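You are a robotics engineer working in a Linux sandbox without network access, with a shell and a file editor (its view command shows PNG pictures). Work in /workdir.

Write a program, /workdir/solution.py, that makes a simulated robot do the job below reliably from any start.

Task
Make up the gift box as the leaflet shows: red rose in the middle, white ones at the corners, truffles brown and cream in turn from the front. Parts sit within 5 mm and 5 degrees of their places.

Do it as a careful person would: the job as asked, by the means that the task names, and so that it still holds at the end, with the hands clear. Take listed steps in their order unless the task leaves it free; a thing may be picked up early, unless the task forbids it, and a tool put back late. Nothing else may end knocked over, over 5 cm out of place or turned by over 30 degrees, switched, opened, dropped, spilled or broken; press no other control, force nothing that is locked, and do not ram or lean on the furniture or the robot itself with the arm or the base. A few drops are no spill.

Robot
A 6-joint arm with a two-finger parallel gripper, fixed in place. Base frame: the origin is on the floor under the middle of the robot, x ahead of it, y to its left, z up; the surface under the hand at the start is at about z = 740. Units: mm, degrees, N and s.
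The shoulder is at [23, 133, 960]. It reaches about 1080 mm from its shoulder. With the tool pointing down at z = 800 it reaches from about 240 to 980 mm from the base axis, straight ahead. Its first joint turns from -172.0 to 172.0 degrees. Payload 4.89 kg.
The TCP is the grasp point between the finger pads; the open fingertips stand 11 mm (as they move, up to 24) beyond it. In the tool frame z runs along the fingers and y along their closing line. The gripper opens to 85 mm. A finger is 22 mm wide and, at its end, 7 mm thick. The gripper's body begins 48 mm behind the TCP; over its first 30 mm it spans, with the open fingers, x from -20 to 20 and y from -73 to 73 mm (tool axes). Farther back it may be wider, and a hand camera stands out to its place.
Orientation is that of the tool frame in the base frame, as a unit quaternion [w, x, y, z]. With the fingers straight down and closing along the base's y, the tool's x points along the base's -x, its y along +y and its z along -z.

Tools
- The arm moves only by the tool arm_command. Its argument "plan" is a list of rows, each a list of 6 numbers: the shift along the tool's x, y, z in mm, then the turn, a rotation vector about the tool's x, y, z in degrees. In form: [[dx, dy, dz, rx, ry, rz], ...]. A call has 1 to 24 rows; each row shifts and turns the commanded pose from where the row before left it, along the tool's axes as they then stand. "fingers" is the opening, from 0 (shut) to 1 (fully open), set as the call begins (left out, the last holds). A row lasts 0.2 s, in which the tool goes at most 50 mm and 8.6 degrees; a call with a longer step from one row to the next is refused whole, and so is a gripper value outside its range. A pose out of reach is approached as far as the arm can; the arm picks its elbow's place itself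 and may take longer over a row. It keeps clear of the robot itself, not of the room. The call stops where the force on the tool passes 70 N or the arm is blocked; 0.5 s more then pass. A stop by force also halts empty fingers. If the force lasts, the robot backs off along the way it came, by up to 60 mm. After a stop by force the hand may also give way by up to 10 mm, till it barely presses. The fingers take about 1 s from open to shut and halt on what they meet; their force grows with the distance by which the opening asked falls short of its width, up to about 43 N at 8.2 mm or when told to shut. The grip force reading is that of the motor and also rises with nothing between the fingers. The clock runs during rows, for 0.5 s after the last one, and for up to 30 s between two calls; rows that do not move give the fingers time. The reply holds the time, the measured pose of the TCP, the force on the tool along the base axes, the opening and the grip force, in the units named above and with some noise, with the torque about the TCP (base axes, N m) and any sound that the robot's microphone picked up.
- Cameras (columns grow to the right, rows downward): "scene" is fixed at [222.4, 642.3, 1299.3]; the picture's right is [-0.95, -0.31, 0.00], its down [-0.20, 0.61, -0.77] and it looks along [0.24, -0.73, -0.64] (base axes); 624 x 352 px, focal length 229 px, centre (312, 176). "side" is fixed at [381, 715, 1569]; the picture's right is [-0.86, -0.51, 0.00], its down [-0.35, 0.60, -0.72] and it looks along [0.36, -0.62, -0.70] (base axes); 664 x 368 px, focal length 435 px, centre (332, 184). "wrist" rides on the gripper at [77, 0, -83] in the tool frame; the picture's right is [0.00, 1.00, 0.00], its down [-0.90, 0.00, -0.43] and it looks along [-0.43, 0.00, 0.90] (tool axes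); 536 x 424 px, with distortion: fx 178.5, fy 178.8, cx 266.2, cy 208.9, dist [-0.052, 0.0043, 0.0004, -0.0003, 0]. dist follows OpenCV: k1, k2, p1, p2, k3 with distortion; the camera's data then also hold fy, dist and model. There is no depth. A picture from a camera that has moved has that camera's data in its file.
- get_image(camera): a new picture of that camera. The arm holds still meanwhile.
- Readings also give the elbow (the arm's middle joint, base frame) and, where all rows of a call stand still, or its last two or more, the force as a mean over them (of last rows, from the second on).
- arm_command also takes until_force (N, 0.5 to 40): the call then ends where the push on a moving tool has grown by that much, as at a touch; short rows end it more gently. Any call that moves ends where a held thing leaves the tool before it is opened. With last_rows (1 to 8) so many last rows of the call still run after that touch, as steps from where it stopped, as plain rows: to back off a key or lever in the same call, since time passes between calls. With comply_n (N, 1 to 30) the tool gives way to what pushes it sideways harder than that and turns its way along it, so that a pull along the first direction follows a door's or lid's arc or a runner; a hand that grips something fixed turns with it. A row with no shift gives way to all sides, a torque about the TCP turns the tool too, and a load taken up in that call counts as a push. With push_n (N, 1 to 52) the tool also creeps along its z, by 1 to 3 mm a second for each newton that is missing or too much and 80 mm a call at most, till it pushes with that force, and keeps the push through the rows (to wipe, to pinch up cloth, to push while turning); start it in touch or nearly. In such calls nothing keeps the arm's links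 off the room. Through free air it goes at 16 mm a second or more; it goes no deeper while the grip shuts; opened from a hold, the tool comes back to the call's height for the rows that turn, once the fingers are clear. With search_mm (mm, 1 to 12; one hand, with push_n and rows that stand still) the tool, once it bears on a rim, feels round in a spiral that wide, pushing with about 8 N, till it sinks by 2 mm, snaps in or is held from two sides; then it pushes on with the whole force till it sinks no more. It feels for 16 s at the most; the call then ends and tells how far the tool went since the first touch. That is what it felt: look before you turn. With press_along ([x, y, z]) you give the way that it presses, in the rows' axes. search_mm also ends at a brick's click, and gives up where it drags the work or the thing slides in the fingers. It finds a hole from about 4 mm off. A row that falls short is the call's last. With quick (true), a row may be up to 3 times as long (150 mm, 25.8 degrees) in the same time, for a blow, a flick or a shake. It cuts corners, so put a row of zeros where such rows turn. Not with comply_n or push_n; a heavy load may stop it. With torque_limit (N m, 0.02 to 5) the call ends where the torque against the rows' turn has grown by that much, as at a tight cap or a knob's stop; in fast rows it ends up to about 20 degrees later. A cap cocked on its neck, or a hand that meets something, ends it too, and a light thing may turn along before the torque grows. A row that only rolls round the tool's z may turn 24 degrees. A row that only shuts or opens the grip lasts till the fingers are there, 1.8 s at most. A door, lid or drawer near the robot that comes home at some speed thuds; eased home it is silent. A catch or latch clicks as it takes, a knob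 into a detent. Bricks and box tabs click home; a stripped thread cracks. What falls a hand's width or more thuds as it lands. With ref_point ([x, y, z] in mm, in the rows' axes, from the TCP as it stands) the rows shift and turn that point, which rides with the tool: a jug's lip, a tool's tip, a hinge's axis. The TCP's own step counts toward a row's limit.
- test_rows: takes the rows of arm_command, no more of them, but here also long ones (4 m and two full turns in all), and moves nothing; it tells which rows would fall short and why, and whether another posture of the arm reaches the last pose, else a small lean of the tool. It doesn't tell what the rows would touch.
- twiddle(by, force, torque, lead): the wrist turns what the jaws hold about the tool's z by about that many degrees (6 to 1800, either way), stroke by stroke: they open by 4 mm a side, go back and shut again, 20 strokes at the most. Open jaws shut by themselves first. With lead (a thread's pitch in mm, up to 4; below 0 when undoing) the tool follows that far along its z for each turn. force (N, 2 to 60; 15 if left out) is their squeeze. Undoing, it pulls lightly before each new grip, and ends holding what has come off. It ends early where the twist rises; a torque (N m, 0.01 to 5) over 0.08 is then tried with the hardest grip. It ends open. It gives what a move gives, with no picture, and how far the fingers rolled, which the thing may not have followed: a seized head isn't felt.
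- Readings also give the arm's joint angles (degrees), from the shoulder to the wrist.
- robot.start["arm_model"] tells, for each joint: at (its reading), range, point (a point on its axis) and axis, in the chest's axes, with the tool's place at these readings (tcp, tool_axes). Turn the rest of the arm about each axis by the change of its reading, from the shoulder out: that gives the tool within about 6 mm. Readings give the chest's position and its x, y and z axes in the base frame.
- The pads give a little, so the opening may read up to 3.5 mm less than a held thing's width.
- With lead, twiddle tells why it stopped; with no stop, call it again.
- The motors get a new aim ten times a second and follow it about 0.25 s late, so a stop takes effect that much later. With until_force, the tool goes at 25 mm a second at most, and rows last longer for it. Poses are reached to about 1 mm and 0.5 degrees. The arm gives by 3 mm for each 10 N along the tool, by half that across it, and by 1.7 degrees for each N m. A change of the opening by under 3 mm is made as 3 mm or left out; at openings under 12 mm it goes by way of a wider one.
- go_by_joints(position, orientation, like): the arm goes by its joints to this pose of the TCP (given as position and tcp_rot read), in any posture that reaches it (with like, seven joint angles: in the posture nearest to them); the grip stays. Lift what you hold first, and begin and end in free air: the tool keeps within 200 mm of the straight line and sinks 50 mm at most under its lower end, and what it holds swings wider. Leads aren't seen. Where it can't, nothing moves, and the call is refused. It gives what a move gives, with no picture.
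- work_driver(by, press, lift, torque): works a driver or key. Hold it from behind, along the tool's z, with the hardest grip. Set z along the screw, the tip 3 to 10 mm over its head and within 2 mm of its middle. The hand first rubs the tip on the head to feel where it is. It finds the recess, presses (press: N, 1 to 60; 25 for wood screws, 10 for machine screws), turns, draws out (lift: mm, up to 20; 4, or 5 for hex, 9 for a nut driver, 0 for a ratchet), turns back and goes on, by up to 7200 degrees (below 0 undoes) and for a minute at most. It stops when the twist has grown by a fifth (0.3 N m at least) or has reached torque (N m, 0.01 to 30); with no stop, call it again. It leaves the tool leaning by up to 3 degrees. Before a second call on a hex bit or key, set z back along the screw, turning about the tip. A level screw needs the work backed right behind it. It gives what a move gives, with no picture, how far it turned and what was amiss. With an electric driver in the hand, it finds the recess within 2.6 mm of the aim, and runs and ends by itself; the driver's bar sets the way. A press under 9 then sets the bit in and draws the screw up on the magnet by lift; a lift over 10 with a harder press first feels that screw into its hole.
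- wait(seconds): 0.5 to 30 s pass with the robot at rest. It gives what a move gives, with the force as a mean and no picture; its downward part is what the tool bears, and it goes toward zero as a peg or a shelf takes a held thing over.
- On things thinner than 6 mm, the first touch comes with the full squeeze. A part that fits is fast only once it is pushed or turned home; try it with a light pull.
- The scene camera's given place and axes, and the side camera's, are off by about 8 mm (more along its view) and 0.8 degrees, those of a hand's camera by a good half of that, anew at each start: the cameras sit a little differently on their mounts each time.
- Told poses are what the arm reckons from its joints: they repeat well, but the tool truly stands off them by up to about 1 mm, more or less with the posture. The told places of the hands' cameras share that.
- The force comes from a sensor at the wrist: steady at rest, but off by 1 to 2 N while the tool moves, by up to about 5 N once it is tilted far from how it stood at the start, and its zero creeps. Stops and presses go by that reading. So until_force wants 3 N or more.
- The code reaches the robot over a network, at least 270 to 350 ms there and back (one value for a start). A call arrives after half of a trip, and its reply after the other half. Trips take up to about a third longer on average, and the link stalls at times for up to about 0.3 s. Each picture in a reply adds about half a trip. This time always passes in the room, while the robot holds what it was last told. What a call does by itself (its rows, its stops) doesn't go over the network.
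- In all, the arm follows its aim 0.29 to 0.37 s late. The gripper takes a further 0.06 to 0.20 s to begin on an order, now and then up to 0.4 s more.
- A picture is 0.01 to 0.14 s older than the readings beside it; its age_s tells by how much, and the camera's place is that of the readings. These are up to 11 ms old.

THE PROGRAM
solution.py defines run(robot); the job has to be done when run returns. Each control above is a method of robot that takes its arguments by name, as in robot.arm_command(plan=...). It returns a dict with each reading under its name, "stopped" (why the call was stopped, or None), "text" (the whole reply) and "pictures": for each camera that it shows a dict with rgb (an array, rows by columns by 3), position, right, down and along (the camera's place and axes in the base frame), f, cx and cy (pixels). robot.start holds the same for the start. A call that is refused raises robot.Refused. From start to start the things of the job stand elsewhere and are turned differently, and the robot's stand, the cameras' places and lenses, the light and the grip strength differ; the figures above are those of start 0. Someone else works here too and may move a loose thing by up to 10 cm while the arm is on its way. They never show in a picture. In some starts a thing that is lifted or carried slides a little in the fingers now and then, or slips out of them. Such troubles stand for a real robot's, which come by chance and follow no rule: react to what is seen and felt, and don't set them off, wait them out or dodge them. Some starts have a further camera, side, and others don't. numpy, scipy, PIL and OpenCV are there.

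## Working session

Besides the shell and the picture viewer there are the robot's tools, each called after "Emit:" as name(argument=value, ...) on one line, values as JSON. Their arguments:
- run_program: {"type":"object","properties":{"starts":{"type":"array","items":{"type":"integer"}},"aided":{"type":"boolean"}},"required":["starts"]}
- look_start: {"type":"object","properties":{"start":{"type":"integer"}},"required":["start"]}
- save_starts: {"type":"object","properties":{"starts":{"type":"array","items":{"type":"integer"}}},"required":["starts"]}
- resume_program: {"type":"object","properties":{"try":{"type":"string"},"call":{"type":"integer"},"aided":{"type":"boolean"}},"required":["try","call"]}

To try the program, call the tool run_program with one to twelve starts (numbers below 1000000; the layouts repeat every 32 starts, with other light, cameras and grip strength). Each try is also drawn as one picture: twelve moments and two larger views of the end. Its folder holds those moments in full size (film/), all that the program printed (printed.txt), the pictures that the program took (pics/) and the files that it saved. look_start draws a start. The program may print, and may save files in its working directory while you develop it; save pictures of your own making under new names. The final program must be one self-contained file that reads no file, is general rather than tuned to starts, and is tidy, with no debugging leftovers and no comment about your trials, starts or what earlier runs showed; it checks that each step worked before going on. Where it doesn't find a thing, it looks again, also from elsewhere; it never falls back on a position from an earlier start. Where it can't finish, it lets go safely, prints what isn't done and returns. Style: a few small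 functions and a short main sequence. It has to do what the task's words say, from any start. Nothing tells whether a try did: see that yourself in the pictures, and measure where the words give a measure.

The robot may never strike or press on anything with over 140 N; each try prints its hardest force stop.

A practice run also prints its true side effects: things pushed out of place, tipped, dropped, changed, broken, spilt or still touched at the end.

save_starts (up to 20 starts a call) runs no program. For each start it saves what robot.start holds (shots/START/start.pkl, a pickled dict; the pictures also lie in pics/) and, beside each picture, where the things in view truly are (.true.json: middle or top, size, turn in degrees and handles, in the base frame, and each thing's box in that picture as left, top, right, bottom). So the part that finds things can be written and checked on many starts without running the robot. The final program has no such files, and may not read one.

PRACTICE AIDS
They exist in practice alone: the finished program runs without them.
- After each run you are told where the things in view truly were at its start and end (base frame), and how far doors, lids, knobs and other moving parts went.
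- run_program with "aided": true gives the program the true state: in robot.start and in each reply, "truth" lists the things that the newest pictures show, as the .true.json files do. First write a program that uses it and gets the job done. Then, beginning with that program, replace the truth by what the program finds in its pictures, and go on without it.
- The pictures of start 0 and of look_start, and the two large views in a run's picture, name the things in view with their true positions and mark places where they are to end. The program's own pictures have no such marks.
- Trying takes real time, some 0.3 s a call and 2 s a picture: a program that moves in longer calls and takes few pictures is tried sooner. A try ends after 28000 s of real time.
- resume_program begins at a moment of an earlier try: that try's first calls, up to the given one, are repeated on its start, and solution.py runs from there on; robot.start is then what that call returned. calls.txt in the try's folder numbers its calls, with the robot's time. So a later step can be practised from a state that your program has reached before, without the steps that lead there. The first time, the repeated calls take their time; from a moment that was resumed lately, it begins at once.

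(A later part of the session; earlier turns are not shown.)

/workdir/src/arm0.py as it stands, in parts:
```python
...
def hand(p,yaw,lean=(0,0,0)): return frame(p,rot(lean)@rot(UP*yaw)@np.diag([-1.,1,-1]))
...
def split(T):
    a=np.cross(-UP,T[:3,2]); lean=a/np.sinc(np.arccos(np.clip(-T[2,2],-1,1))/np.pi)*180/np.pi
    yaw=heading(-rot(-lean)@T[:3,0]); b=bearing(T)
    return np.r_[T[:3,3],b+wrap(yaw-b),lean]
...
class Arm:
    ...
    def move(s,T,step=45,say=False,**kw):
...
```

Emit:
run_program(starts=[34,40,47,53,56,41,60], aided=true)

```text
start 34: the program ran to its end; ended at 143 s after 83 calls; force stops 0; side effects: none; picture: runs/012_start34/film.png
truly, at the start (base frame, mm): wooden gift box middle [770.0, 48.0, 770.0], turned -91.0 degrees; plywood divider middle [614.0, 51.0, 771.0], turned 9.0 degrees; plastic liner middle [658.0, -242.0, 758.0], turned -89.0 degrees; foam bar middle [850.0, -155.0, 762.0], turned 0.0 degrees; foam bar middle [857.0, -246.0, 762.0], turned -2.0 degrees; foam bar middle [1016.0, -376.0, 762.0], turned 122.0 degrees; short rose middle [775.0, 394.0, 795.0], turned -85.0 degrees; short rose middle [850.0, 403.0, 795.0], turned -45.0 degrees; short rose middle [713.0, 237.0, 795.0], turned -5.0 degrees; short rose middle [787.0, 244.0, 795.0], turned 35.0 degrees; short rose middle [865.0, 249.0, 795.0], turned 75.0 degrees; short rose middle [696.0, 386.0, 795.0], turned 115.0 degrees; short rose middle [855.0, 325.0, 795.0], turned 155.0 degrees; short rose middle [705.0, 310.0, 795.0], turned -165.0 degrees; short rose middle [781.0, 317.0, 795.0], turned -125.0 degrees; truffle insert middle [743.0, -457.0, 765.0], turned -98.0 degrees
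truly, at the end (base frame, mm): wooden gift box middle [770.0, 48.0, 770.0], turned -91.0 degrees; plywood divider middle [614.0, 51.0, 771.0], turned 9.0 degrees; plastic liner middle [658.0, -242.0, 758.0], turned -89.0 degrees; foam bar middle [850.0, -155.0, 762.0], turned 0.0 degrees; foam bar middle [851.0, -228.0, 762.0], turned 7.0 degrees; foam bar middle [851.0, -335.0, 762.0], turned 97.0 degrees; short rose middle [775.0, 394.0, 795.0], turned -85.0 degrees; short rose middle [850.0, 403.0, 795.0], turned -45.0 degrees; short rose middle [712.0, 238.0, 795.0], turned -4.0 degrees; short rose middle [787.0, 244.0, 795.0], turned 35.0 degrees; short rose middle [865.0, 249.0, 795.0], turned 75.0 degrees; short rose middle [696.0, 386.0, 795.0], turned 115.0 degrees; short rose middle [855.0, 325.0, 795.0], turned 155.0 degrees; short rose middle [705.0, 310.0, 795.0], turned -165.0 degrees; short rose middle [781.0, 317.0, 795.0], turned -125.0 degrees; truffle insert middle [743.0, -457.0, 765.0], turned -98.0 degrees
, -0.5] j 79.5 -76.2 
go [ 703.4 -260.3  950. ] err [-1.5 -0.4  0.5] [-0.  -0.1 -0.3] st 626 F [-0.9, 0.9, -0.3] j 80.5 -162.8 
BAR [1016.0, -376.0, 762.0] 122.0 0 r 1027 phi -37
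d 20 lean 34
go [ 994.2 -367.4  879.9] err [-0.4  2.1 -0.1] [0.1 0.6 0.2] st 778 F [-0.8, 1.2, -0.6] j 35.6 -157.6 
go [1022.1 -378.4  831.9] err [ 1.1 -1.3  0.8] [-0.1 -0.4  0.2] st 805 F [-1.1, 0.7, -0.7] j 19.0 -157.3 
go [1022.1 -378.4  791.9] err [ 1.  -0.1 17.4] [-0.  -0.6 -0.3] st 806 F [-1.3, 0.6, 0.0] j 19.7 -156.8 stopped in row 14: the force on the tool changed by as much 
tipz 789.5313196621712
go [1023.1 -378.5  807.8] err [0.  0.1 1.7] [-0.1  0.  -0. ] st 805 F [-1.2, 0.6, 1.6] j 19.8 -156.8 
go [ 958.  -352.8  809.5] err [ 0.2 -0.7  0. ] [-0.1 -0.2 -0. ] st 734 F [0.2, -0.3, 1.7] j 52.2 -157.4 
go [ 930.3 -342.5  879.5] err [ 0.3  0.3 -1.1] [0.  0.4 0. ] st 706 F [-1.3, 0.3, -0.7] j 60.1 -157.7 
BAR [967.0, -355.0, 762.0] 123.0 0 r 974 phi -36
d 20 lean 30
go [ 946.5 -347.   880.8] err [ 0.3 -1.4  0.4] [-0.1 -0.1  0.1] st 738 F [-1.3, 0.7, -0.5] j 50.9 -158.2 
go [ 974.4 -357.9  832.8] err [-0.3  1.1  0.5] [0.3 0.4 0.2] st 764 F [-1.0, 0.2, -0.9] j 41.2 -157.8 
go [ 974.4 -357.9  792.8] err [ 0.3  0.4 17. ] [-0.1 -0.1  0.1] st 764 F [-0.6, 0.2, 0.7] j 41.8 -157.8 stopped in row 15: the force on the tool changed by as much 
tipz 789.0346056732217
go [ 974.7 -357.5  808.3] err [0.  0.  1.9] [-0.  -0.1 -0.1] st 764 F [-0.4, 0.2, 2.6] j 41.8 -157.8 
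go [ 909.5 -332.   810.2] err [-0.1 -0.7 -1.1] [-0.1 -0.1  0.1] st 692 F [0.0, 0.2, 2.5] j 64.3 -158.6 
go [ 881.5 -321.8  879.1] err [ 0.3  0.2 -0.1] [ 0.1  0.1 -0.1] st 666 F [-1.3, 1.0, 0.1] j 70.7 -158.9 
BAR [914.0, -337.0, 762.0] 97.0 0 r 918 phi -61
d 44.733275802812706 lean 30
go [ 916.5 -338.   880.8] err [-0.1  0.2 -0.5] [-0.   0.  -0.3] st 706 F [-1.0, 0.7, -0.8] j 60.5 -158.1 
go [ 944.4 -349.   832.8] err [0.2 0.2 0.2] [0.2 0.3 0.3] st 733 F [-1.0, 0.7, -0.6] j 52.2 -158.3 
go [ 944.4 -349.   792.8] err [ 0.6 -0.2 11. ] [-0.1 -0.2 -0.3] st 732 F [-1.4, 0.4, -0.5] j 52.7 -157.8 stopped in row 17: the force on the tool changed by as much 
tipz 783.0565450987795
go [ 945.  -349.2  802.3] err [-0.5 -0.2  0.8] [-0.  -0.   0.1] st 732 F [-1.6, 1.3, 2.3] j 52.9 -157.8 
go [ 879.4 -323.7  803.1] err [ 0.4 -0.2  1.1] [-0.  -0.1 -0.1] st 661 F [0.7, 0.7, 1.8] j 72.1 -158.6 
go [ 851.9 -312.9  874.2] err [ 0.  -0.6 -1.2] [0.  0.1 0.1] st 634 F [-0.6, 1.0, 0.1] j 78.2 -159.0 
BAR [851.0, -335.0, 762.0] 97.0 0 r 859 phi -60

start 40: the program ran to its end; ended at 138 s after 85 calls; force stops 0; side effects: none; picture: runs/012_start40/film.png
truly, at the start (base frame, mm): wooden gift box middle [609.0, -519.0, 770.0], turned -128.0 degrees; plywood divider middle [496.0, -396.0, 771.0], turned -69.0 degrees; plastic liner middle [296.0, -624.0, 758.0], turned -116.0 degrees; foam bar middle [494.0, -720.0, 762.0], turned -43.0 degrees; foam bar middle [411.0, -809.0, 762.0], turned -20.0 degrees; foam bar middle [388.0, -950.0, 762.0], turned 139.0 degrees; short rose middle [855.0, -261.0, 795.0], turned -137.0 degrees; short rose middle [908.0, -315.0, 795.0], turned -97.0 degrees; short rose middle [694.0, -309.0, 795.0], turned -57.0 degrees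; short rose middle [745.0, -363.0, 795.0], turned -17.0 degrees; short rose middle [796.0, -422.0, 795.0], turned 23.0 degrees; short rose middle [801.0, -204.0, 795.0], turned 63.0 degrees; short rose middle [850.0, -366.0, 795.0], turned 103.0 degrees; short rose middle [746.0, -258.0, 795.0], turned 143.0 degrees; short rose middle [798.0, -313.0, 795.0], turned -177.0 degrees; truffle insert middle [168.0, -874.0, 765.0], turned -151.0 degrees
truly, at the end (base frame, mm): wooden gift box middle [609.0, -519.0, 770.0], turned -128.0 degrees; plywood divider middle [496.0, -396.0, 771.0], turned -69.0 degrees; plastic liner middle [296.0, -624.0, 758.0], turned -116.0 degrees; foam bar middle [494.0, -720.0, 762.0], turned -43.0 degrees; foam bar middle [412.0, -805.0, 762.0], turned -26.0 degrees; foam bar middle [351.0, -841.0, 762.0], turned 147.0 degrees; short rose middle [855.0, -261.0, 795.0], turned -137.0 degrees; short rose middle [908.0, -315.0, 795.0], turned -97.0 degrees; short rose middle [694.0, -309.0, 795.0], turned -57.0 degrees; short rose middle [745.0, -363.0, 795.0], turned -17.0 degrees; short rose middle [796.0, -422.0, 795.0], turned 23.0 degrees; short rose middle [801.0, -204.0, 795.0], turned 63.0 degrees; short rose middle [850.0, -366.0, 795.0], turned 103.0 degrees; short rose middle [746.0, -258.0, 795.0], turned 143.0 degrees; short rose middle [798.0, -313.0, 795.0], turned -177.0 degrees; truffle insert middle [168.0, -874.0, 765.0], turned -151.0 degrees
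] [0. 0. 0.] st 640 F [-0.1, 0.2, -0.3] j 77.1 -69.8 
go [ 283.6 -694.3  950. ] err [ 0.3 -0.7  0.2] [ 0.3  0.2 -0.1] st 659 F [0.1, -0.1, -0.3] j 72.0 -164.7 
BAR [388.0, -950.0, 762.0] 139.0 0 r 1005 phi 30
d 20 lean 30
go [ 380.8 -929.2  880.8] err [0.7 0.1 0.6] [ 0.1 -0.2  0.1] st 769 F [-0.4, 2.0, 0.4] j 39.5 -157.8 
go [ 390.6 -957.6  832.8] err [ 0.2 -0.2  0.9] [-0.1 -0.1  0.1] st 796 F [-0.6, 1.7, 0.2] j 26.3 -157.6 
go [ 390.6 -957.6  792.8] err [-0.2 -0.3 17.5] [-0.2 -0.2  0.1] st 795 F [-0.1, 1.7, 0.9] j 26.8 -157.6 stopped in row 15: the force on the tool changed by as much 
tipz 789.5703728225017
go [ 390.4 -957.9  808.8] err [0.  0.  1.2] [0. 0. 0.] st 795 F [-0.5, 2.3, 2.7] j 27.0 -157.6 
go [ 367.6 -891.7  810. ] err [ 0.9  0.5 -1.1] [0.1 0.1 0.1] st 724 F [1.3, 0.7, 2.4] j 55.4 -158.3 
go [ 358.7 -862.8  878.9] err [-0.   0.2 -0.5] [-0.1  0.2 -0.1] st 698 F [0.1, 1.3, -0.5] j 62.9 -158.6 
BAR [370.0, -897.0, 762.0] 140.0 0 r 949 phi 31
d 20 lean 30
go [ 362.8 -876.2  880.8] err [ 0.5  0.4 -0.5] [-0.   0.1 -0.4] st 713 F [-0.2, 2.2, 0.3] j 58.7 -157.9 
go [ 372.6 -904.6  832.8] err [-0.2 -0.4  0.4] [-0.1  0.   0.2] st 739 F [-0.6, 2.1, 0.5] j 50.5 -158.2 
go [ 372.6 -904.6  792.8] err [-0.1  0.3 17.4] [-0.2 -0.   0.2] st 738 F [-0.4, 2.0, 1.7] j 51.0 -158.1 stopped in row 14: the force on the tool changed by as much 
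tipz 789.4525846590109
go [ 372.5 -904.3  808.7] err [0.  0.1 1.3] [-0.   0.   0.1] st 738 F [-0.3, 2.1, 3.5] j 51.1 -158.1 
go [ 349.6 -838.   810. ] err [ 0.5 -0.6 -0.7] [-0.2 -0.1  0. ] st 666 F [0.6, 0.5, 3.3] j 70.7 -158.9 
go [ 340.3 -810.2  879.3] err [-0.7  0.1 -1.3] [ 0.3  0.2 -0.1] st 641 F [-0.1, 1.7, 0.0] j 76.7 -159.3 
BAR [358.0, -860.0, 762.0] 141.0 0 r 910 phi 32
d 20 lean 30
go [ 350.8 -839.2  880.8] err [ 0.7 -0.1  1. ] [0.1 0.  0.1] st 673 F [0.1, 2.3, 0.1] j 68.9 -158.8 
go [ 360.6 -867.6  832.8] err [-0.2  0.5 -0.3] [ 0.1 -0.  -0. ] st 700 F [-0.4, 2.3, 0.2] j 62.3 -158.5 
go [ 360.6 -867.6  792.8] err [-1.  -0.2 17.4] [-0.1  0.   0.1] st 699 F [0.1, 2.3, 1.6] j 62.4 -158.6 stopped in row 14: the force on the tool changed by as much 
tipz 789.4307996825023
go [ 359.6 -867.8  808.7] err [ 0.3 -0.6  1.7] [-0.1 -0.1  0. ] st 699 F [1.0, 1.3, 3.9] j 62.4 -158.5 
go [ 337.  -802.3  810.4] err [ 0.4  1.  -0.8] [-0.  -0.  -0.1] st 628 F [0.4, 2.2, 2.2] j 79.8 -159.3 
go [ 327.6 -773.   879.6] err [-0.1 -0.7 -1.1] [0.2 0.  0.1] st 602 F [0.3, 2.2, 0.2] j 85.0 -159.7 
BAR [351.0, -841.0, 762.0] 147.0 0 r 890 phi 38

start 47: the program ran to its end; ended at 142 s after 83 calls; force stops 0; side effects: none; picture: runs/012_start47/film.png
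truly, at the start (base frame, mm): wooden gift box middle [851.0, -13.0, 770.0], turned -87.0 degrees; plywood divider middle [677.0, 13.0, 771.0], turned 13.0 degrees; plastic liner middle [691.0, -285.0, 758.0], turned -98.0 degrees; foam bar middle [903.0, -200.0, 762.0], turned -2.0 degrees; foam bar middle [904.0, -283.0, 762.0], turned -4.0 degrees; foam bar middle [942.0, -503.0, 762.0], turned 91.0 degrees; short rose middle [834.0, 383.0, 795.0], turned -102.0 degrees; short rose middle [908.0, 369.0, 795.0], turned -62.0 degrees; short rose middle [729.0, 251.0, 795.0], turned -22.0 degrees; short rose middle [802.0, 237.0, 795.0], turned 18.0 degrees; short rose middle [878.0, 218.0, 795.0], turned 58.0 degrees; short rose middle [757.0, 399.0, 795.0], turned 98.0 degrees; short rose middle [890.0, 294.0, 795.0], turned 138.0 degrees; short rose middle [743.0, 324.0, 795.0], turned 178.0 degrees; short rose middle [817.0, 308.0, 795.0], turned -142.0 degrees; truffle insert middle [739.0, -495.0, 765.0], turned -154.0 degrees
truly, at the end (base frame, mm): wooden gift box middle [851.0, -13.0, 770.0], turned -87.0 degrees; plywood divider middle [677.0, 13.0, 771.0], turned 13.0 degrees; plastic liner middle [689.0, -281.0, 758.0], turned -98.0 degrees; foam bar middle [903.0, -200.0, 762.0], turned -2.0 degrees; foam bar middle [904.0, -283.0, 762.0], turned -4.0 degrees; foam bar middle [764.0, -460.0, 762.0], turned 108.0 degrees; short rose middle [834.0, 383.0, 795.0], turned -102.0 degrees; short rose middle [908.0, 369.0, 795.0], turned -62.0 degrees; short rose middle [729.0, 252.0, 795.0], turned -21.0 degrees; short rose middle [802.0, 237.0, 795.0], turned 18.0 degrees; short rose middle [878.0, 218.0, 795.0], turned 58.0 degrees; short rose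 middle [757.0, 399.0, 795.0], turned 98.0 degrees; short rose middle [890.0, 294.0, 795.0], turned 138.0 degrees; short rose middle [743.0, 324.0, 795.0], turned 178.0 degrees; short rose middle [817.0, 308.0, 795.0], turned -142.0 degrees; truffle insert middle [718.0, -500.0, 765.0], turned -162.0 degrees
.4 
go [ 661.6 -353.3  950. ] err [ 0.6  0.4 -2.1] [ 0.4 -0.1 -0.1] st 629 F [0.5, 0.4, -0.2] j 79.3 -163.4 
BAR [942.0, -503.0, 762.0] 91.0 0 r 1015 phi -59
d 45.39940439092283 lean 38
go [ 942.5 -503.3  878.9] err [-0.  -1.7  1.2] [-0.2  0.1 -0. ] st 779 F [1.8, 0.2, 0.1] j 34.7 -157.1 
go [ 968.6 -518.2  830.9] err [ 0.1  0.3 -0.1] [-0.   0.1 -0.1] st 808 F [1.8, -0.2, -0.2] j 17.4 -156.8 
go [ 968.6 -518.2  790.9] err [ 0.4  0.8 13.3] [-0.2  0.1 -0. ] st 809 F [1.7, -0.3, -0.4] j 16.9 -156.7 stopped in row 15: the force on the tool changed by as much 
tipz 785.3034547613642
go [ 969.  -517.4  802.7] err [0.1 0.2 0. ] [0. 0. 0.] st 808 F [0.8, 1.3, 1.8] j 17.0 -156.8 
go [ 908.3 -482.5  802.7] err [0.4 0.5 1.7] [ 0.3 -0.4  0. ] st 737 F [3.6, 0.1, 2.7] j 51.2 -157.1 
go [ 882.6 -467.1  874.4] err [-0.3 -0.9 -1.9] [ 0.1  0.1 -0.1] st 707 F [2.3, -0.7, -0.2] j 60.1 -157.4 
BAR [881.0, -486.0, 762.0] 96.0 0 r 954 phi -53
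d 47.64197066108408 lean 30
go [ 885.9 -488.9  880.8] err [0.  0.3 0. ] [0.  0.1 0.2] st 745 F [1.7, 0.5, -0.3] j 48.3 -158.2 
go [ 911.7 -504.2  832.8] err [-0.1 -0.   0.4] [-0.1  0.   0.2] st 772 F [1.6, 0.2, 0.4] j 38.2 -157.9 
go [ 911.7 -504.2  792.8] err [ 0.2 -0.6 10.8] [-0.2 -0.1 -0.2] st 771 F [1.8, -0.2, 0.2] j 38.3 -157.5 stopped in row 18: the force on the tool changed by as much 
tipz 782.8432244440692
go [ 911.9 -504.8  802.1] err [-0.1  0.2  1. ] [0. 0. 0.] st 772 F [2.0, 0.3, 1.9] j 38.4 -157.5 
go [ 851.6 -468.9  803.1] err [-0.1 -0.4  0.6] [ 0.  -0.  -0.2] st 700 F [3.0, -0.4, 2.8] j 62.1 -158.1 
go [ 825.7 -454.   873.7] err [-0.3 -0.3 -2.1] [-0.   0.   0.2] st 674 F [2.3, 0.2, -0.2] j 68.9 -158.5 
BAR [821.0, -471.0, 762.0] 100.0 0 r 895 phi -48
d 50.192668197865316 lean 30
go [ 828.  -475.3  880.8] err [ 0.4 -0.6  0.7] [-0.1  0.   0.4] st 688 F [2.0, -0.3, 0.2] j 65.0 -159.0 
go [ 853.5 -491.1  832.8] err [ 0.   0.5 -0.7] [ 0.2 -0.2 -0.1] st 715 F [2.2, 0.3, -0.2] j 58.0 -158.0 
go [ 853.5 -491.1  792.8] err [ 0.  -0.  11.6] [ 0.2 -0.2 -0.1] st 714 F [1.9, -0.5, 0.3] j 58.2 -158.0 stopped in row 17: the force on the tool changed by as much 
tipz 783.6211171997383
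go [ 853.5 -491.1  802.9] err [0.1 0.2 0.7] [-0.1  0.5 -0. ] st 714 F [2.0, -0.3, 2.4] j 57.8 -158.1 
go [ 794.1 -454.1  803.6] err [ 0.1 -0.3  0.4] [-0.1 -0.4 -0. ] st 644 F [4.3, -0.6, 3.3] j 76.2 -158.9 
go [ 768.7 -438.6  874. ] err [-0.1  0.  -1.4] [-0.   0.2 -0. ] st 617 F [2.3, -0.7, -0.3] j 81.9 -159.3 
BAR [764.0, -460.0, 762.0] 108.0 0 r 841 phi -39

start 53: the program ran to its end; ended at 114 s after 61 calls; force stops 0; side effects: gift rose2 broken; picture: runs/012_start53/film.png
truly, at the start (base frame, mm): wooden gift box middle [639.0, -303.0, 770.0], turned -135.0 degrees; plywood divider middle [523.0, -212.0, 771.0], turned -48.0 degrees; plastic liner middle [393.0, -416.0, 758.0], turned -136.0 degrees; foam bar middle [558.0, -513.0, 762.0], turned -45.0 degrees; foam bar middle [536.0, -728.0, 762.0], turned -154.0 degrees; foam bar middle [327.0, -666.0, 762.0], turned 141.0 degrees; short rose middle [929.0, -75.0, 795.0], turned -142.0 degrees; short rose middle [977.0, -133.0, 795.0], turned -102.0 degrees; short rose middle [764.0, -107.0, 795.0], turned -62.0 degrees; short rose middle [810.0, -165.0, 795.0], turned -22.0 degrees; short rose middle [856.0, -229.0, 795.0], turned 18.0 degrees; short rose middle [880.0, -12.0, 795.0], turned 58.0 degrees; short rose middle [914.0, -179.0, 795.0], turned 98.0 degrees; short rose middle [821.0, -61.0, 795.0], turned 138.0 degrees; short rose middle [868.0, -121.0, 795.0], turned 178.0 degrees; truffle insert middle [287.0, -501.0, 765.0], turned -133.0 degrees
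truly, at the end (base frame, mm): wooden gift box middle [639.0, -303.0, 770.0], turned -135.0 degrees; plywood divider middle [523.0, -212.0, 771.0], turned -48.0 degrees; plastic liner middle [393.0, -416.0, 758.0], turned -136.0 degrees; foam bar middle [558.0, -513.0, 762.0], turned -45.0 degrees; foam bar middle [536.0, -728.0, 762.0], turned -154.0 degrees; foam bar middle [327.0, -666.0, 762.0], turned 141.0 degrees; short rose middle [929.0, -75.0, 795.0], turned -142.0 degrees; short rose middle [977.0, -133.0, 795.0], turned -102.0 degrees; short rose middle [764.0, -107.0, 795.0], turned -61.0 degrees; short rose middle [810.0, -165.0, 795.0], turned -22.0 degrees; short rose middle [856.0, -229.0, 795.0], turned 18.0 degrees; short rose middle [880.0, -12.0, 795.0], turned 58.0 degrees; short rose middle [914.0, -179.0, 795.0], turned 98.0 degrees; short rose middle [821.0, -61.0, 795.0], turned 138.0 degrees; short rose middle [868.0, -121.0, 795.0], turned 178.0 degrees; truffle insert middle [287.0, -501.0, 765.0], turned -133.0 degrees
 err [-0.4 -0.4 -1.7] [0.1 0.3 0.2] st 610 F [0.4, -0.7, 0.0] j 83.4 -82.9 
go [ 658.2 -283.8  951.8] err [-0.5  0.5  0.1] [-0.4 -0.2  0. ] st 596 F [0.2, -0.6, 0.6] j 86.8 -82.0 
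go [ 639.  -261.3  883.3] err [ 0.  -0.3  0.3] [0.1 0.2 0. ] st 547 F [0.5, -0.9, 0.5] j 95.9 -126.5 
go [ 680.7 -328.7  879.2] err [-0.7 -0.1 -0.1] [ 0.3 -0.3 -0.3] st 653 F [0.4, -0.4, -1.2] j 74.2 -44.8 
go [ 658.2 -322.2  951.8] err [0.3 0.9 0.5] [-0.4  0.2  0.1] st 612 F [0.2, -0.7, -0.1] j 83.0 5.4 
go [ 683.7 -317.2  880.4] err [-0.2  0.1 -0.5] [0.3 0.  0.2] st 630 F [0.2, -0.4, 0.6] j 79.1 12.3 
go [ 617.4 -344.7  880.4] err [ 0.8 -0.1 -0. ] [ 0.   0.2 -0.1] st 508 F [0.5, -0.4, -0.1] j 103.0 43.5 
go [ 609.5 -332.5  883.3] err [-0.2  0.1  0. ] [-0.1 -0.4 -0.2] st 553 F [0.2, -0.6, -0.5] j 95.2 91.9 
go [ 612.8 -296.   951.8] err [ 0.2 -0.1  0.4] [-0.2 -0.1  0.3] st 563 F [-0.3, -0.5, 0.0] j 92.9 154.2 
go [ 567.3 -172.1  912.2] err [0.2 0.  1. ] [0.3 0.2 0.1] st 462 F [0.3, -0.9, -0.8] j 111.1 -75.3 
go [ 434.4 -458.9  892.2] err [-1.2  0.9  0.9] [-0.1  0.  -0.3] st 508 F [0.1, -0.4, -0.4] j 103.5 -17.6 
go [ 600.1 -555.1  900.2] err [ 0.7  0.1 -0.5] [ 0.   0.1 -0. ] st 687 F [-0.2, -0.2, -0.1] j 65.3 -10.7 
go [ 589.5 -701.9  900.2] err [-0.7 -0.2  0.2] [0.1 0.  0. ] st 790 F [0.2, 0.1, 0.0] j 29.2 -87.8 
go [ 373.3 -703.5  900.2] err [ 0.7 -0.6  0.5] [-0.3 -0.4  0.1] st 683 F [0.4, -0.2, 0.1] j 66.8 -37.2 
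go [ 330.6 -541.6  906.2] err [-0.3  0.   0.2] [0.1 0.2 0.3] st 525 F [0.1, -0.8, -0.3] j 99.9 -33.4 
go [ 664.  -328.  1012.6] err [ 1.5 -2.4 -0. ] [-0.1  0.1 -0.3] st 645 F [-0.2, -0.3, 0.0] j 75.2 5.5 
go [879.3 -43.9 912. ] err [-0.9  0.5  0.9] [-0.1  0.2  0.2] st 736 F [-0.2, -0.7, -0.1] j 51.6 -94.8 
go [947.8 -51.3 912. ] err [ 0.5 -0.3  0.7] [ 0.3 -0.3  0. ] st 803 F [-0.3, 0.1, -0.4] j 21.9 -94.3 
go [774.7 -30.7 912. ] err [-0.4  0.1  0. ] [-0.1 -0.2 -0.3] st 633 F [0.0, -0.7, 0.3] j 78.8 -94.9 
go [ 764. -107.  918.] err [ 0.3  1.2 -0.3] [0.1 0.3 0.1] st 632 F [0.4, -0.4, -0.1] j 78.4 -47.5 
go [ 764. -107.  838.] err [ 1.4 -0.5 -0.7] [0.2 0.3 0.1] st 611 F [0.0, -0.6, 0.5] j 82.6 -47.6 
grip 55 55.4 0.2
grip 52 52.3 0.1
grip 49 49.5 0.5
grip 46 48.0 0.0
grip 43 45.6 0.8
grip 40 42.5 7.8
grip 58 58.5 0.1
go [ 764.8 -106.8  957.3] err [-0.5 -0.1 -0.3] [0. 0. 0.] st 646 F [-0.3, -0.3, -0.3] j 75.6 -47.7 
go [ 444.7 -604.   950. ] err [-0.1 -0.4  0.1] [-0.1 -0.2 -0.2] st 646 F [-0.4, -0.4, -0.4] j 75.5 -164.6 
BAR [536.0, -728.0, 762.0] -154.0 0 r 870 phi 83

start 56: the program ran to its end; ended at 110 s after 60 calls; force stops 0; side effects: none; picture: runs/012_start56/film.png
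truly, at the start (base frame, mm): wooden gift box middle [342.0, -592.0, 770.0], turned -175.0 degrees; plywood divider middle [285.0, -401.0, 771.0], turned -71.0 degrees; plastic liner middle [89.0, -474.0, 758.0], turned 180.0 degrees; foam bar middle [124.0, -657.0, 762.0], turned -89.0 degrees; foam bar middle [72.0, -844.0, 762.0], turned 88.0 degrees; foam bar middle [-66.0, -729.0, 762.0], turned -131.0 degrees; short rose middle [696.0, -553.0, 795.0], turned -165.0 degrees; short rose middle [717.0, -626.0, 795.0], turned -125.0 degrees; short rose middle [532.0, -518.0, 795.0], turned -85.0 degrees; short rose middle [551.0, -589.0, 795.0], turned -45.0 degrees; short rose middle [568.0, -666.0, 795.0], turned -5.0 degrees; short rose middle [676.0, -477.0, 795.0], turned 35.0 degrees; short rose middle [642.0, -643.0, 795.0], turned 75.0 degrees; short rose middle [603.0, -498.0, 795.0], turned 115.0 degrees; short rose middle [622.0, -572.0, 795.0], turned 155.0 degrees; truffle insert middle [-131.0, -504.0, 765.0], turned -3.0 degrees
truly, at the end (base frame, mm): wooden gift box middle [342.0, -592.0, 770.0], turned -175.0 degrees; plywood divider middle [285.0, -401.0, 771.0], turned -71.0 degrees; plastic liner middle [89.0, -474.0, 758.0], turned 180.0 degrees; foam bar middle [124.0, -657.0, 762.0], turned -89.0 degrees; foam bar middle [72.0, -844.0, 762.0], turned 88.0 degrees; foam bar middle [-66.0, -729.0, 762.0], turned -131.0 degrees; short rose middle [696.0, -553.0, 795.0], turned -165.0 degrees; short rose middle [717.0, -626.0, 795.0], turned -125.0 degrees; short rose middle [532.0, -517.0, 795.0], turned -85.0 degrees; short rose middle [551.0, -589.0, 795.0], turned -45.0 degrees; short rose middle [568.0, -666.0, 795.0], turned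 -5.0 degrees; short rose middle [676.0, -477.0, 795.0], turned 35.0 degrees; short rose middle [642.0, -643.0, 795.0], turned 75.0 degrees; short rose middle [603.0, -498.0, 795.0], turned 115.0 degrees; short rose middle [622.0, -572.0, 795.0], turned 155.0 degrees; truffle insert middle [-131.0, -504.0, 765.0], turned -3.0 degrees
360.7 -590.4  990.9] err [ 0.3 -0.4 -1.7] [0.1 0.3 0. ] st 613 F [0.2, 0.4, -0.2] j 82.7 -79.5 
go [ 369.  -589.6  951.8] err [0.4 0.  0.3] [-0.3 -0.2  0. ] st 600 F [-0.2, 0.3, 0.3] j 85.9 -78.9 
go [ 368.8 -560.1  883.3] err [-0.8 -0.   0.1] [ 0.  -0.1 -0.1] st 551 F [-0.2, 0.0, 0.1] j 95.3 -123.2 
go [ 357.4 -638.5  879.2] err [ 0.4 -0.  -0.4] [ 0.2  0.1 -0.1] st 652 F [0.0, 0.1, 0.4] j 74.1 -42.0 
go [ 344.4 -619.   951.8] err [-0.1  0.2  0.6] [ 0.1 -0.1  0. ] st 614 F [-0.3, 0.1, 0.1] j 82.6 8.3 
go [ 367.1 -631.6  880.4] err [ 0.3  0.  -0.3] [-0.1  0.1 -0.1] st 636 F [0.5, 0.9, 0.2] j 77.9 15.5 
go [ 298.7 -610.1  880.4] err [-0.3  0.1  0.1] [-0.2 -0.1  0. ] st 506 F [-1.3, -0.3, 0.6] j 103.8 46.5 
go [ 300.5 -595.6  883.3] err [-0.  -0.7 -0.5] [-0.1  0.3  0. ] st 553 F [-0.2, 0.2, 0.7] j 94.8 95.1 
go [ 326.5 -569.8  951.8] err [-0.7 -0.2  0. ] [ 0.3 -0.2 -0.1] st 565 F [-0.3, 0.2, -0.2] j 92.4 157.7 
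go [ 341.3 -381.6  912.2] err [0.4 0.  0.3] [-0.1 -0.2  0.1] st 404 F [-0.5, 0.0, 0.3] j 120.8 -89.2 
go [  89.  -533.6  892.2] err [-1.2  0.9  0.6] [0.3 0.3 0. ] st 452 F [0.1, 0.3, 0.2] j 112.8 -11.3 
go [ 125.  -716.6  900.2] err [ 1.1 -0.1  0.7] [-0.2 -0.  -0.1] st 634 F [0.1, 0.3, 0.6] j 78.4 -6.4 
go [  69.1 -893.6  900.2] err [-0.8  0.1  0.7] [-0.3  0.  -0.1] st 804 F [-0.3, 0.3, 0.6] j 21.2 -6.0 
go [-105.1 -774.   900.2] err [ 0.4 -0.5 -0.4] [ 0.1 -0.2  0.2] st 704 F [-0.1, 0.3, 0.1] j 60.8 18.9 
go [-134.1 -563.5  906.2] err [  20.1 -147.1   -4.7] [  0.1  -0.2 -26.2] st 516 F [-0.1, 0.1, -0.1] j 75.6 4.8 
go [ 345.1 -627.3 1012.6] err [ 0.5 -0.6 -0.9] [-0.   0.2 -0.2] st 647 F [-0.6, 0.7, -0.3] j 75.3 8.5 
go [ 675.  -514.6  912. ] err [-0.9  1.7  0.7] [0.3 0.1 0.2] st 717 F [-0.3, 0.5, 0.1] j 57.3 -97.1 
go [ 752.6 -554.8  912. ] err [-0.2  0.2 -0.5] [0.  0.  0.2] st 801 F [0.0, 0.3, -0.3] j 23.0 -96.3 
go [ 585.7 -462.8  912. ] err [1.5 0.2 0. ] [-0.1 -0.   0.3] st 619 F [0.1, 0.1, 0.5] j 81.5 -98.3 
go [ 532. -518.  918.] err [-0.4  0.   0.2] [-0.1 -0.1 -0.4] st 621 F [0.1, 1.0, -0.3] j 81.3 -63.3 
go [ 532. -518.  838.] err [-0.3  0.  -0.2] [0. 0. 0.] st 600 F [-0.4, 0.2, 0.7] j 85.7 -63.8 
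grip 55 55.2 0.0
grip 52 52.4 0.1
grip 49 49.1 0.0
grip 46 47.6 2.5
grip 43 46.0 10.4
grip 58 57.6 0.1
go [ 531.7 -517.9  958.2] err [ 0.2 -0.2 -0.3] [0. 0. 0.] st 634 F [-0.7, 0.2, -0.4] j 78.2 -63.8 
go [  63.7 -747.3  950. ] err [-0.1 -0.   1. ] [ 0.4 -0.  -0.2] st 676 F [-0.1, -0.1, 0.0] j 67.7 -164.7 
BAR [72.0, -844.0, 762.0] 88.0 0 r 844 phi -3

start 41: the program ran to its end; ended at 137 s after 81 calls; force stops 0; side effects: none; picture: runs/012_start41/film.png
truly, at the start (base frame, mm): wooden gift box middle [749.0, -88.0, 770.0], turned -91.0 degrees; plywood divider middle [604.0, -75.0, 771.0], turned 14.0 degrees; plastic liner middle [670.0, -354.0, 758.0], turned -92.0 degrees; foam bar middle [856.0, -289.0, 762.0], turned 3.0 degrees; foam bar middle [960.0, -422.0, 762.0], turned 23.0 degrees; foam bar middle [870.0, -586.0, 762.0], turned 107.0 degrees; short rose middle [758.0, 277.0, 795.0], turned -75.0 degrees; short rose middle [831.0, 299.0, 795.0], turned -35.0 degrees; short rose middle [725.0, 112.0, 795.0], turned 5.0 degrees; short rose middle [796.0, 132.0, 795.0], turned 45.0 degrees; short rose middle [873.0, 150.0, 795.0], turned 85.0 degrees; short rose middle [682.0, 256.0, 795.0], turned 125.0 degrees; short rose middle [849.0, 224.0, 795.0], turned 165.0 degrees; short rose middle [704.0, 183.0, 795.0], turned -155.0 degrees; short rose middle [777.0, 203.0, 795.0], turned -115.0 degrees; truffle insert middle [693.0, -583.0, 765.0], turned 79.0 degrees
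truly, at the end (base frame, mm): wooden gift box middle [749.0, -88.0, 770.0], turned -91.0 degrees; plywood divider middle [604.0, -75.0, 771.0], turned 14.0 degrees; plastic liner middle [643.0, -324.0, 758.0], turned -90.0 degrees; foam bar middle [856.0, -289.0, 762.0], turned 3.0 degrees; foam bar middle [960.0, -422.0, 762.0], turned 23.0 degrees; foam bar middle [746.0, -489.0, 762.0], turned 116.0 degrees; short rose middle [758.0, 277.0, 795.0], turned -75.0 degrees; short rose middle [831.0, 299.0, 795.0], turned -35.0 degrees; short rose middle [725.0, 112.0, 795.0], turned 5.0 degrees; short rose middle [796.0, 132.0, 795.0], turned 45.0 degrees; short rose middle [873.0, 150.0, 795.0], turned 85.0 degrees; short rose middle [682.0, 256.0, 795.0], turned 125.0 degrees; short rose middle [849.0, 224.0, 795.0], turned 165.0 degrees; short rose middle [705.0, 183.0, 795.0], turned -155.0 degrees; short rose middle [778.0, 203.0, 795.0], turned -115.0 degrees; truffle insert middle [665.0, -585.0, 765.0], turned 80.0 degrees
t 607 F [-0.2, 0.3, -0.1] j 84.4 69.5 
go [ 622.1 -419.   950. ] err [-0.3 -0.5  1.2] [-0.1  0.2 -0. ] st 632 F [0.1, -0.3, 0.5] j 78.4 -163.7 
BAR [870.0, -586.0, 762.0] 107.0 0 r 1000 phi -37
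d 20 lean 30
go [ 852.2 -573.1  880.8] err [0.3 1.2 0.2] [ 0.2  0.2 -0. ] st 764 F [0.2, 0.9, -0.1] j 41.5 -157.8 
go [ 876.5 -590.7  832.8] err [-0.4  0.3 -0.5] [-0.3 -0.1 -0.1] st 790 F [-0.9, 1.3, -0.5] j 30.0 -157.5 
go [ 876.5 -590.7  792.8] err [ 0.5 -0.5 17. ] [-0.3 -0.1  0. ] st 790 F [0.2, 2.1, 0.7] j 29.8 -157.5 stopped in row 14: the force on the tool changed by as much 
tipz 789.0838195755448
go [ 877.  -591.2  808.3] err [0.1 0.  1.7] [-0.  -0.1 -0.1] st 790 F [0.3, 1.5, 2.9] j 29.9 -157.5 
go [ 820.4 -550.2  810. ] err [-0.4 -0.  -0.7] [ 0.1 -0.1  0. ] st 718 F [0.5, 0.2, 0.1] j 57.0 -158.2 
go [ 795.7 -532.6  879.3] err [ 0.4 -0.5 -0.3] [-0.1  0.1 -0. ] st 692 F [-0.3, 1.3, -0.6] j 64.1 -158.5 
BAR [827.0, -553.0, 762.0] 107.0 0 r 946 phi -37
d 20 lean 30
go [ 809.2 -540.1  880.8] err [-0.7  0.1 -0.1] [ 0.2 -0.2 -0.1] st 709 F [-0.8, 2.1, -0.3] j 59.8 -158.2 
go [ 833.5 -557.7  832.8] err [ 0.3  0.4 -0.6] [0.3 0.3 0.4] st 736 F [-0.7, 0.5, -1.2] j 51.2 -158.4 
go [ 833.5 -557.7  792.8] err [-0.1 -0.8 17. ] [0.2 0.2 0.4] st 735 F [-0.8, 0.9, 0.5] j 51.4 -158.5 stopped in row 14: the force on the tool changed by as much 
tipz 788.9553757107411
go [ 833.4 -558.5  808.3] err [ 0.1 -0.1  1.7] [ 0.  -0.  -0.1] st 736 F [0.1, 0.7, 2.4] j 51.4 -158.5 
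go [ 776.7 -517.7  810. ] err [ 0.9 -0.1 -0.9] [-0.1 -0.2 -0.4] st 665 F [0.6, 1.2, 2.1] j 71.1 -158.7 
go [ 753.3 -500.3  879.1] err [-0.8  0.4 -0.9] [ 0.1  0.1 -0. ] st 640 F [-0.3, 1.3, 0.0] j 77.1 -159.1 
BAR [784.0, -519.0, 762.0] 114.0 0 r 891 phi -30
d 20 lean 30
go [ 766.1 -506.2  880.8] err [-0.3  0.1  0.2] [-0.3  0.3  0.1] st 654 F [-0.9, 0.8, 0.1] j 73.8 -159.3 
go [ 790.5 -523.7  832.8] err [1.  0.5 0.2] [ 0.1 -0.4  0.2] st 680 F [-0.4, 0.4, -0.5] j 67.4 -158.7 
go [ 790.5 -523.7  792.8] err [ 0.7  0.5 16.6] [ 0.1 -0.4  0.2] st 679 F [-0.5, 1.6, 1.2] j 67.7 -158.7 stopped in row 15: the force on the tool changed by as much 
tipz 788.67444755207
go [ 791.2 -523.2  807.9] err [-0.2 -0.4  1.5] [ 0.1 -0.1  0. ] st 679 F [0.6, 2.1, 2.8] j 67.7 -158.7 
go [ 734.1 -482.8  809.4] err [ 0.9  0.3 -0.6] [-0.2  0.3 -0.1] st 608 F [1.1, 0.7, 2.3] j 83.8 -159.6 
go [ 710.6 -465.   878.8] err [-0.2 -0.3 -0.5] [-0.   0.2 -0.1] st 583 F [-0.3, 1.4, 0.1] j 88.9 -160.0 
BAR [746.0, -489.0, 762.0] 116.0 0 r 842 phi -29

start 60: the program ran to its end; ended at 142 s after 85 calls; force stops 0; side effects: gift rose2 broken; picture: runs/012_start60/film.png
truly, at the start (base frame, mm): wooden gift box middle [838.0, -34.0, 770.0], turned -93.0 degrees; plywood divider middle [658.0, -47.0, 771.0], turned -12.0 degrees; plastic liner middle [700.0, -327.0, 758.0], turned 180.0 degrees; foam bar middle [926.0, -244.0, 762.0], turned 13.0 degrees; foam bar middle [919.0, -338.0, 762.0], turned 3.0 degrees; foam bar middle [965.0, -426.0, 762.0], turned -4.0 degrees; short rose middle [850.0, 319.0, 795.0], turned -91.0 degrees; short rose middle [926.0, 320.0, 795.0], turned -51.0 degrees; short rose middle [772.0, 170.0, 795.0], turned -11.0 degrees; short rose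 middle [846.0, 169.0, 795.0], turned 29.0 degrees; short rose middle [924.0, 165.0, 795.0], turned 69.0 degrees; short rose middle [771.0, 320.0, 795.0], turned 109.0 degrees; short rose middle [922.0, 242.0, 795.0], turned 149.0 degrees; short rose middle [772.0, 244.0, 795.0], turned -171.0 degrees; short rose middle [848.0, 243.0, 795.0], turned -131.0 degrees; truffle insert middle [773.0, -573.0, 765.0], turned 79.0 degrees
truly, at the end (base frame, mm): wooden gift box middle [838.0, -34.0, 770.0], turned -93.0 degrees; plywood divider middle [658.0, -47.0, 771.0], turned -12.0 degrees; plastic liner middle [651.0, -309.0, 758.0], turned 171.0 degrees; foam bar middle [926.0, -241.0, 762.0], turned 10.0 degrees; foam bar middle [909.0, -323.0, 762.0], turned -14.0 degrees; foam bar middle [811.0, -355.0, 762.0], turned -14.0 degrees; short rose middle [850.0, 319.0, 795.0], turned -91.0 degrees; short rose middle [926.0, 320.0, 795.0], turned -51.0 degrees; short rose middle [771.0, 170.0, 795.0], turned -10.0 degrees; short rose middle [846.0, 169.0, 795.0], turned 29.0 degrees; short rose middle [924.0, 165.0, 795.0], turned 69.0 degrees; short rose middle [771.0, 320.0, 795.0], turned 109.0 degrees; short rose middle [922.0, 242.0, 795.0], turned 149.0 degrees; short rose middle [772.0, 244.0, 795.0], turned -171.0 degrees; short rose middle [848.0, 243.0, 795.0], turned -131.0 degrees; truffle insert middle [773.0, -573.0, 765.0], turned 79.0 degrees
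2.  170.2 958. ] err [-0.2  0.  -0.8] [0. 0. 0.] st 665 F [-0.8, 0.9, 0.2] j 71.3 -76.1 
go [ 686.1 -302.9  950. ] err [-0.4 -0.3  1. ] [-0.1 -0.2 -0.3] st 627 F [-0.8, 0.0, -0.3] j 80.1 -162.8 
BAR [965.0, -426.0, 762.0] -4.0 0 r 1000 phi 21
d 20 lean 30
go [ 945.1 -416.6  880.8] err [ 0.4  2.5 -1.7] [0.3 0.5 0. ] st 764 F [1.6, 0.9, -0.4] j 41.1 -157.7 
go [ 972.2 -429.4  832.8] err [-0.3 -0.7  0.5] [ 0.  -0.2  0.1] st 791 F [1.4, 0.6, 0.2] j 29.3 -157.6 
go [ 972.2 -429.4  792.8] err [-0.4 -0.4 17.8] [-0.  -0.2 -0.1] st 790 F [1.1, 0.5, 1.2] j 29.8 -157.5 stopped in row 14: the force on the tool changed by as much 
tipz 789.8523968182501
go [ 971.8 -429.8  809.1] err [0.  0.  1.5] [0. 0. 0.] st 790 F [1.5, 0.2, 2.6] j 29.8 -157.5 
go [ 908.5 -400.   810.6] err [ 0.1  0.1 -1.5] [ 0.  -0.2  0.1] st 719 F [1.6, 0.8, 0.6] j 57.0 -158.2 
go [ 881.5 -387.1  879.1] err [-0.1  0.1 -0.4] [0. 0. 0.] st 692 F [0.8, 0.7, -0.4] j 64.2 -158.5 
BAR [914.0, -401.0, 762.0] -4.0 0 r 943 phi 21
d 20 lean 30
go [ 894.1 -391.6  880.8] err [0.3 0.2 0.3] [-0.3  0.4 -0.1] st 707 F [0.4, 1.8, 0.5] j 60.0 -158.4 
go [ 921.2 -404.4  832.8] err [0.8 0.3 0. ] [-0. -0.  0.] st 733 F [0.6, 1.3, -0.3] j 52.3 -158.0 
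go [ 921.2 -404.4  792.8] err [ 0.3  0.2 17.5] [ 0.1 -0.2 -0.1] st 733 F [1.1, 1.0, 0.9] j 52.6 -158.0 stopped in row 15: the force on the tool changed by as much 
tipz 789.5478665260331
go [ 921.5 -404.2  808.8] err [0.  0.  1.7] [-0.1 -0.1  0. ] st 732 F [1.0, 1.4, 3.4] j 52.7 -158.0 
go [ 858.1 -374.4  810.5] err [ 0.2 -1.2 -0.9] [-0.1 -0.1 -0. ] st 661 F [1.8, 0.7, 1.8] j 71.9 -158.8 
go [ 831.1 -362.8  879.6] err [ 0.1  0.2 -0.5] [0.1 0.1 0. ] st 636 F [0.7, 0.7, 0.0] j 77.9 -159.1 
BAR [863.0, -378.0, 762.0] -6.0 0 r 888 phi 19
d 20 lean 30
go [ 843.1 -368.6  880.8] err [-0.4  0.  -0.1] [ 0.1 -0.2 -0. ] st 650 F [0.8, 1.1, 0.0] j 74.7 -159.0 
go [ 870.2 -381.4  832.8] err [ 0.3 -0.8  0.1] [0.2 0.4 0. ] st 677 F [0.1, 1.3, -0.3] j 67.8 -158.7 
go [ 870.2 -381.4  792.8] err [-1.4  0.  17.4] [0.2 0.3 0. ] st 676 F [0.8, 1.8, 0.8] j 68.5 -158.7 stopped in row 15: the force on the tool changed by as much 
tipz 789.3489853218894
go [ 868.8 -381.4  808.7] err [0.  0.  1.9] [0. 0. 0.] st 676 F [1.0, 1.8, 2.7] j 68.5 -158.7 
go [ 805.5 -351.6  810.6] err [ 1.3  0.2 -1.2] [-0.2 -0.5 -0.1] st 604 F [2.3, -0.2, 2.6] j 84.8 -159.5 
go [ 779.7 -338.6  879.4] err [-0.9 -0.2 -1.3] [0.1 0.1 0.2] st 579 F [0.4, 0.8, -0.2] j 89.9 -160.0 
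BAR [811.0, -355.0, 762.0] -14.0 0 r 831 phi 11
```

```bash
cd /workdir; grep -H -E 'BAR|^d |tipz' runs/012*/printed.txt | cut -c10-
```

```text
start34/printed.txt:BAR [1016.0, -376.0, 762.0] 122.0 0 r 1027 phi -37
start34/printed.txt:d 20 lean 34
start34/printed.txt:tipz 789.5313196621712
start34/printed.txt:BAR [967.0, -355.0, 762.0] 123.0 0 r 974 phi -36
start34/printed.txt:d 20 lean 30
start34/printed.txt:tipz 789.0346056732217
start34/printed.txt:BAR [914.0, -337.0, 762.0] 97.0 0 r 918 phi -61
start34/printed.txt:d 44.733275802812706 lean 30
start34/printed.txt:tipz 783.0565450987795
start34/printed.txt:BAR [851.0, -335.0, 762.0] 97.0 0 r 859 phi -60
start40/printed.txt:BAR [388.0, -950.0, 762.0] 139.0 0 r 1005 phi 30
start40/printed.txt:d 20 lean 30
start40/printed.txt:tipz 789.5703728225017
start40/printed.txt:BAR [370.0, -897.0, 762.0] 140.0 0 r 949 phi 31
start40/printed.txt:d 20 lean 30
start40/printed.txt:tipz 789.4525846590109
start40/printed.txt:BAR [358.0, -860.0, 762.0] 141.0 0 r 910 phi 32
start40/printed.txt:d 20 lean 30
start40/printed.txt:tipz 789.4307996825023
start40/printed.txt:BAR [351.0, -841.0, 762.0] 147.0 0 r 890 phi 38
start41/printed.txt:BAR [870.0, -586.0, 762.0] 107.0 0 r 1000 phi -37
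start41/printed.txt:d 20 lean 30
start41/printed.txt:tipz 789.0838195755448
start41/printed.txt:BAR [827.0, -553.0, 762.0] 107.0 0 r 946 phi -37
start41/printed.txt:d 20 lean 30
start41/printed.txt:tipz 788.9553757107411
start41/printed.txt:BAR [784.0, -519.0, 762.0] 114.0 0 r 891 phi -30
start41/printed.txt:d 20 lean 30
start41/printed.txt:tipz 788.67444755207
start41/printed.txt:BAR [746.0, -489.0, 762.0] 116.0 0 r 842 phi -29
start47/printed.txt:BAR [942.0, -503.0, 762.0] 91.0 0 r 1015 phi -59
start47/printed.txt:d 45.39940439092283 lean 38
start47/printed.txt:tipz 785.3034547613642
start47/printed.txt:BAR [881.0, -486.0, 762.0] 96.0 0 r 954 phi -53
start47/printed.txt:d 47.64197066108408 lean 30
start47/printed.txt:tipz 782.8432244440692
start47/printed.txt:BAR [821.0, -471.0, 762.0] 100.0 0 r 895 phi -48
start47/printed.txt:d 50.192668197865316 lean 30
start47/printed.txt:tipz 783.6211171997383
start47/printed.txt:BAR [764.0, -460.0, 762.0] 108.0 0 r 841 phi -39
start53/printed.txt:BAR [536.0, -728.0, 762.0] -154.0 0 r 870 phi 83
start56/printed.txt:BAR [72.0, -844.0, 762.0] 88.0 0 r 844 phi -3
start60/printed.txt:BAR [965.0, -426.0, 762.0] -4.0 0 r 1000 phi 21
start60/printed.txt:d 20 lean 30
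start60/printed.txt:tipz 789.8523968182501
start60/printed.txt:BAR [914.0, -401.0, 762.0] -4.0 0 r 943 phi 21
start60/printed.txt:d 20 lean 30
start60/printed.txt:tipz 789.5478665260331
start60/printed.txt:BAR [863.0, -378.0, 762.0] -6.0 0 r 888 phi 19
start60/printed.txt:d 20 lean 30
start60/printed.txt:tipz 789.3489853218894
start60/printed.txt:BAR [811.0, -355.0, 762.0] -14.0 0 r 831 phi 11
```

```bash
cd /workdir; grep -H '^grip' runs/012*/printed.txt | cut -c10- | awk '{split($1,a,"/"); if(a[1]!=p){printf "\n%s: ",a[1];p=a[1]} printf "%s>%s(%s) ",$2,$3,$4}'; echo; sed -n 36,44p runs/012_start56/calls.txt; cp solution.py tmp/collect.py; cat src/arm0.py > solution.py; cat >> solution.py <<'E'
def run(robot):
    a=Arm(robot); print(a.p, split(a.T))
    a.move(hand([-134.1,-563.5,906.2],-93)); print(a.rep['text'])
    a.move(hand([-134.1,-563.5,906.2],-93)); print(a.rep['text'])
    a.move(hand([-131,-504,830],-93)); print(a.rep['text'])
E
```

```text
start34: 55>55.3(0.0) 52>52.5(0.0) 49>49.3(0.0) 46>47.2(4.0) 58>57.7(0.3) 
start40: 55>55.2(0.1) 52>52.4(0.0) 49>49.6(0.7) 46>48.0(0.0) 43>44.4(5.3) 58>58.4(0.0) 
start41: 55>55.1(0.0) 52>52.6(0.1) 49>50.8(1.9) 46>49.3(6.5) 58>58.3(0.0) 
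start47: 55>55.2(0.2) 52>52.3(0.0) 49>49.2(0.0) 46>47.5(3.0) 58>58.3(0.2) 
start53: 55>55.4(0.2) 52>52.3(0.1) 49>49.5(0.5) 46>48.0(0.0) 43>45.6(0.8) 40>42.5(7.8) 58>58.5(0.1) 
start56: 55>55.2(0.0) 52>52.4(0.1) 49>49.1(0.0) 46>47.6(2.5) 43>46.0(10.4) 58>57.6(0.1) 
start60: 55>55.2(0.0) 52>52.4(0.0) 49>49.2(0.3) 46>46.8(0.6) 43>45.1(5.8) 58>58.3(0.0) 
36 63.6 s get_image
37 66.0 s arm_command
38 66.3 s get_image
39 69.5 s arm_command
40 69.8 s get_image
41 71.4 s arm_command
42 71.7 s get_image
43 76.1 s arm_command
44 80.5 s arm_command
```

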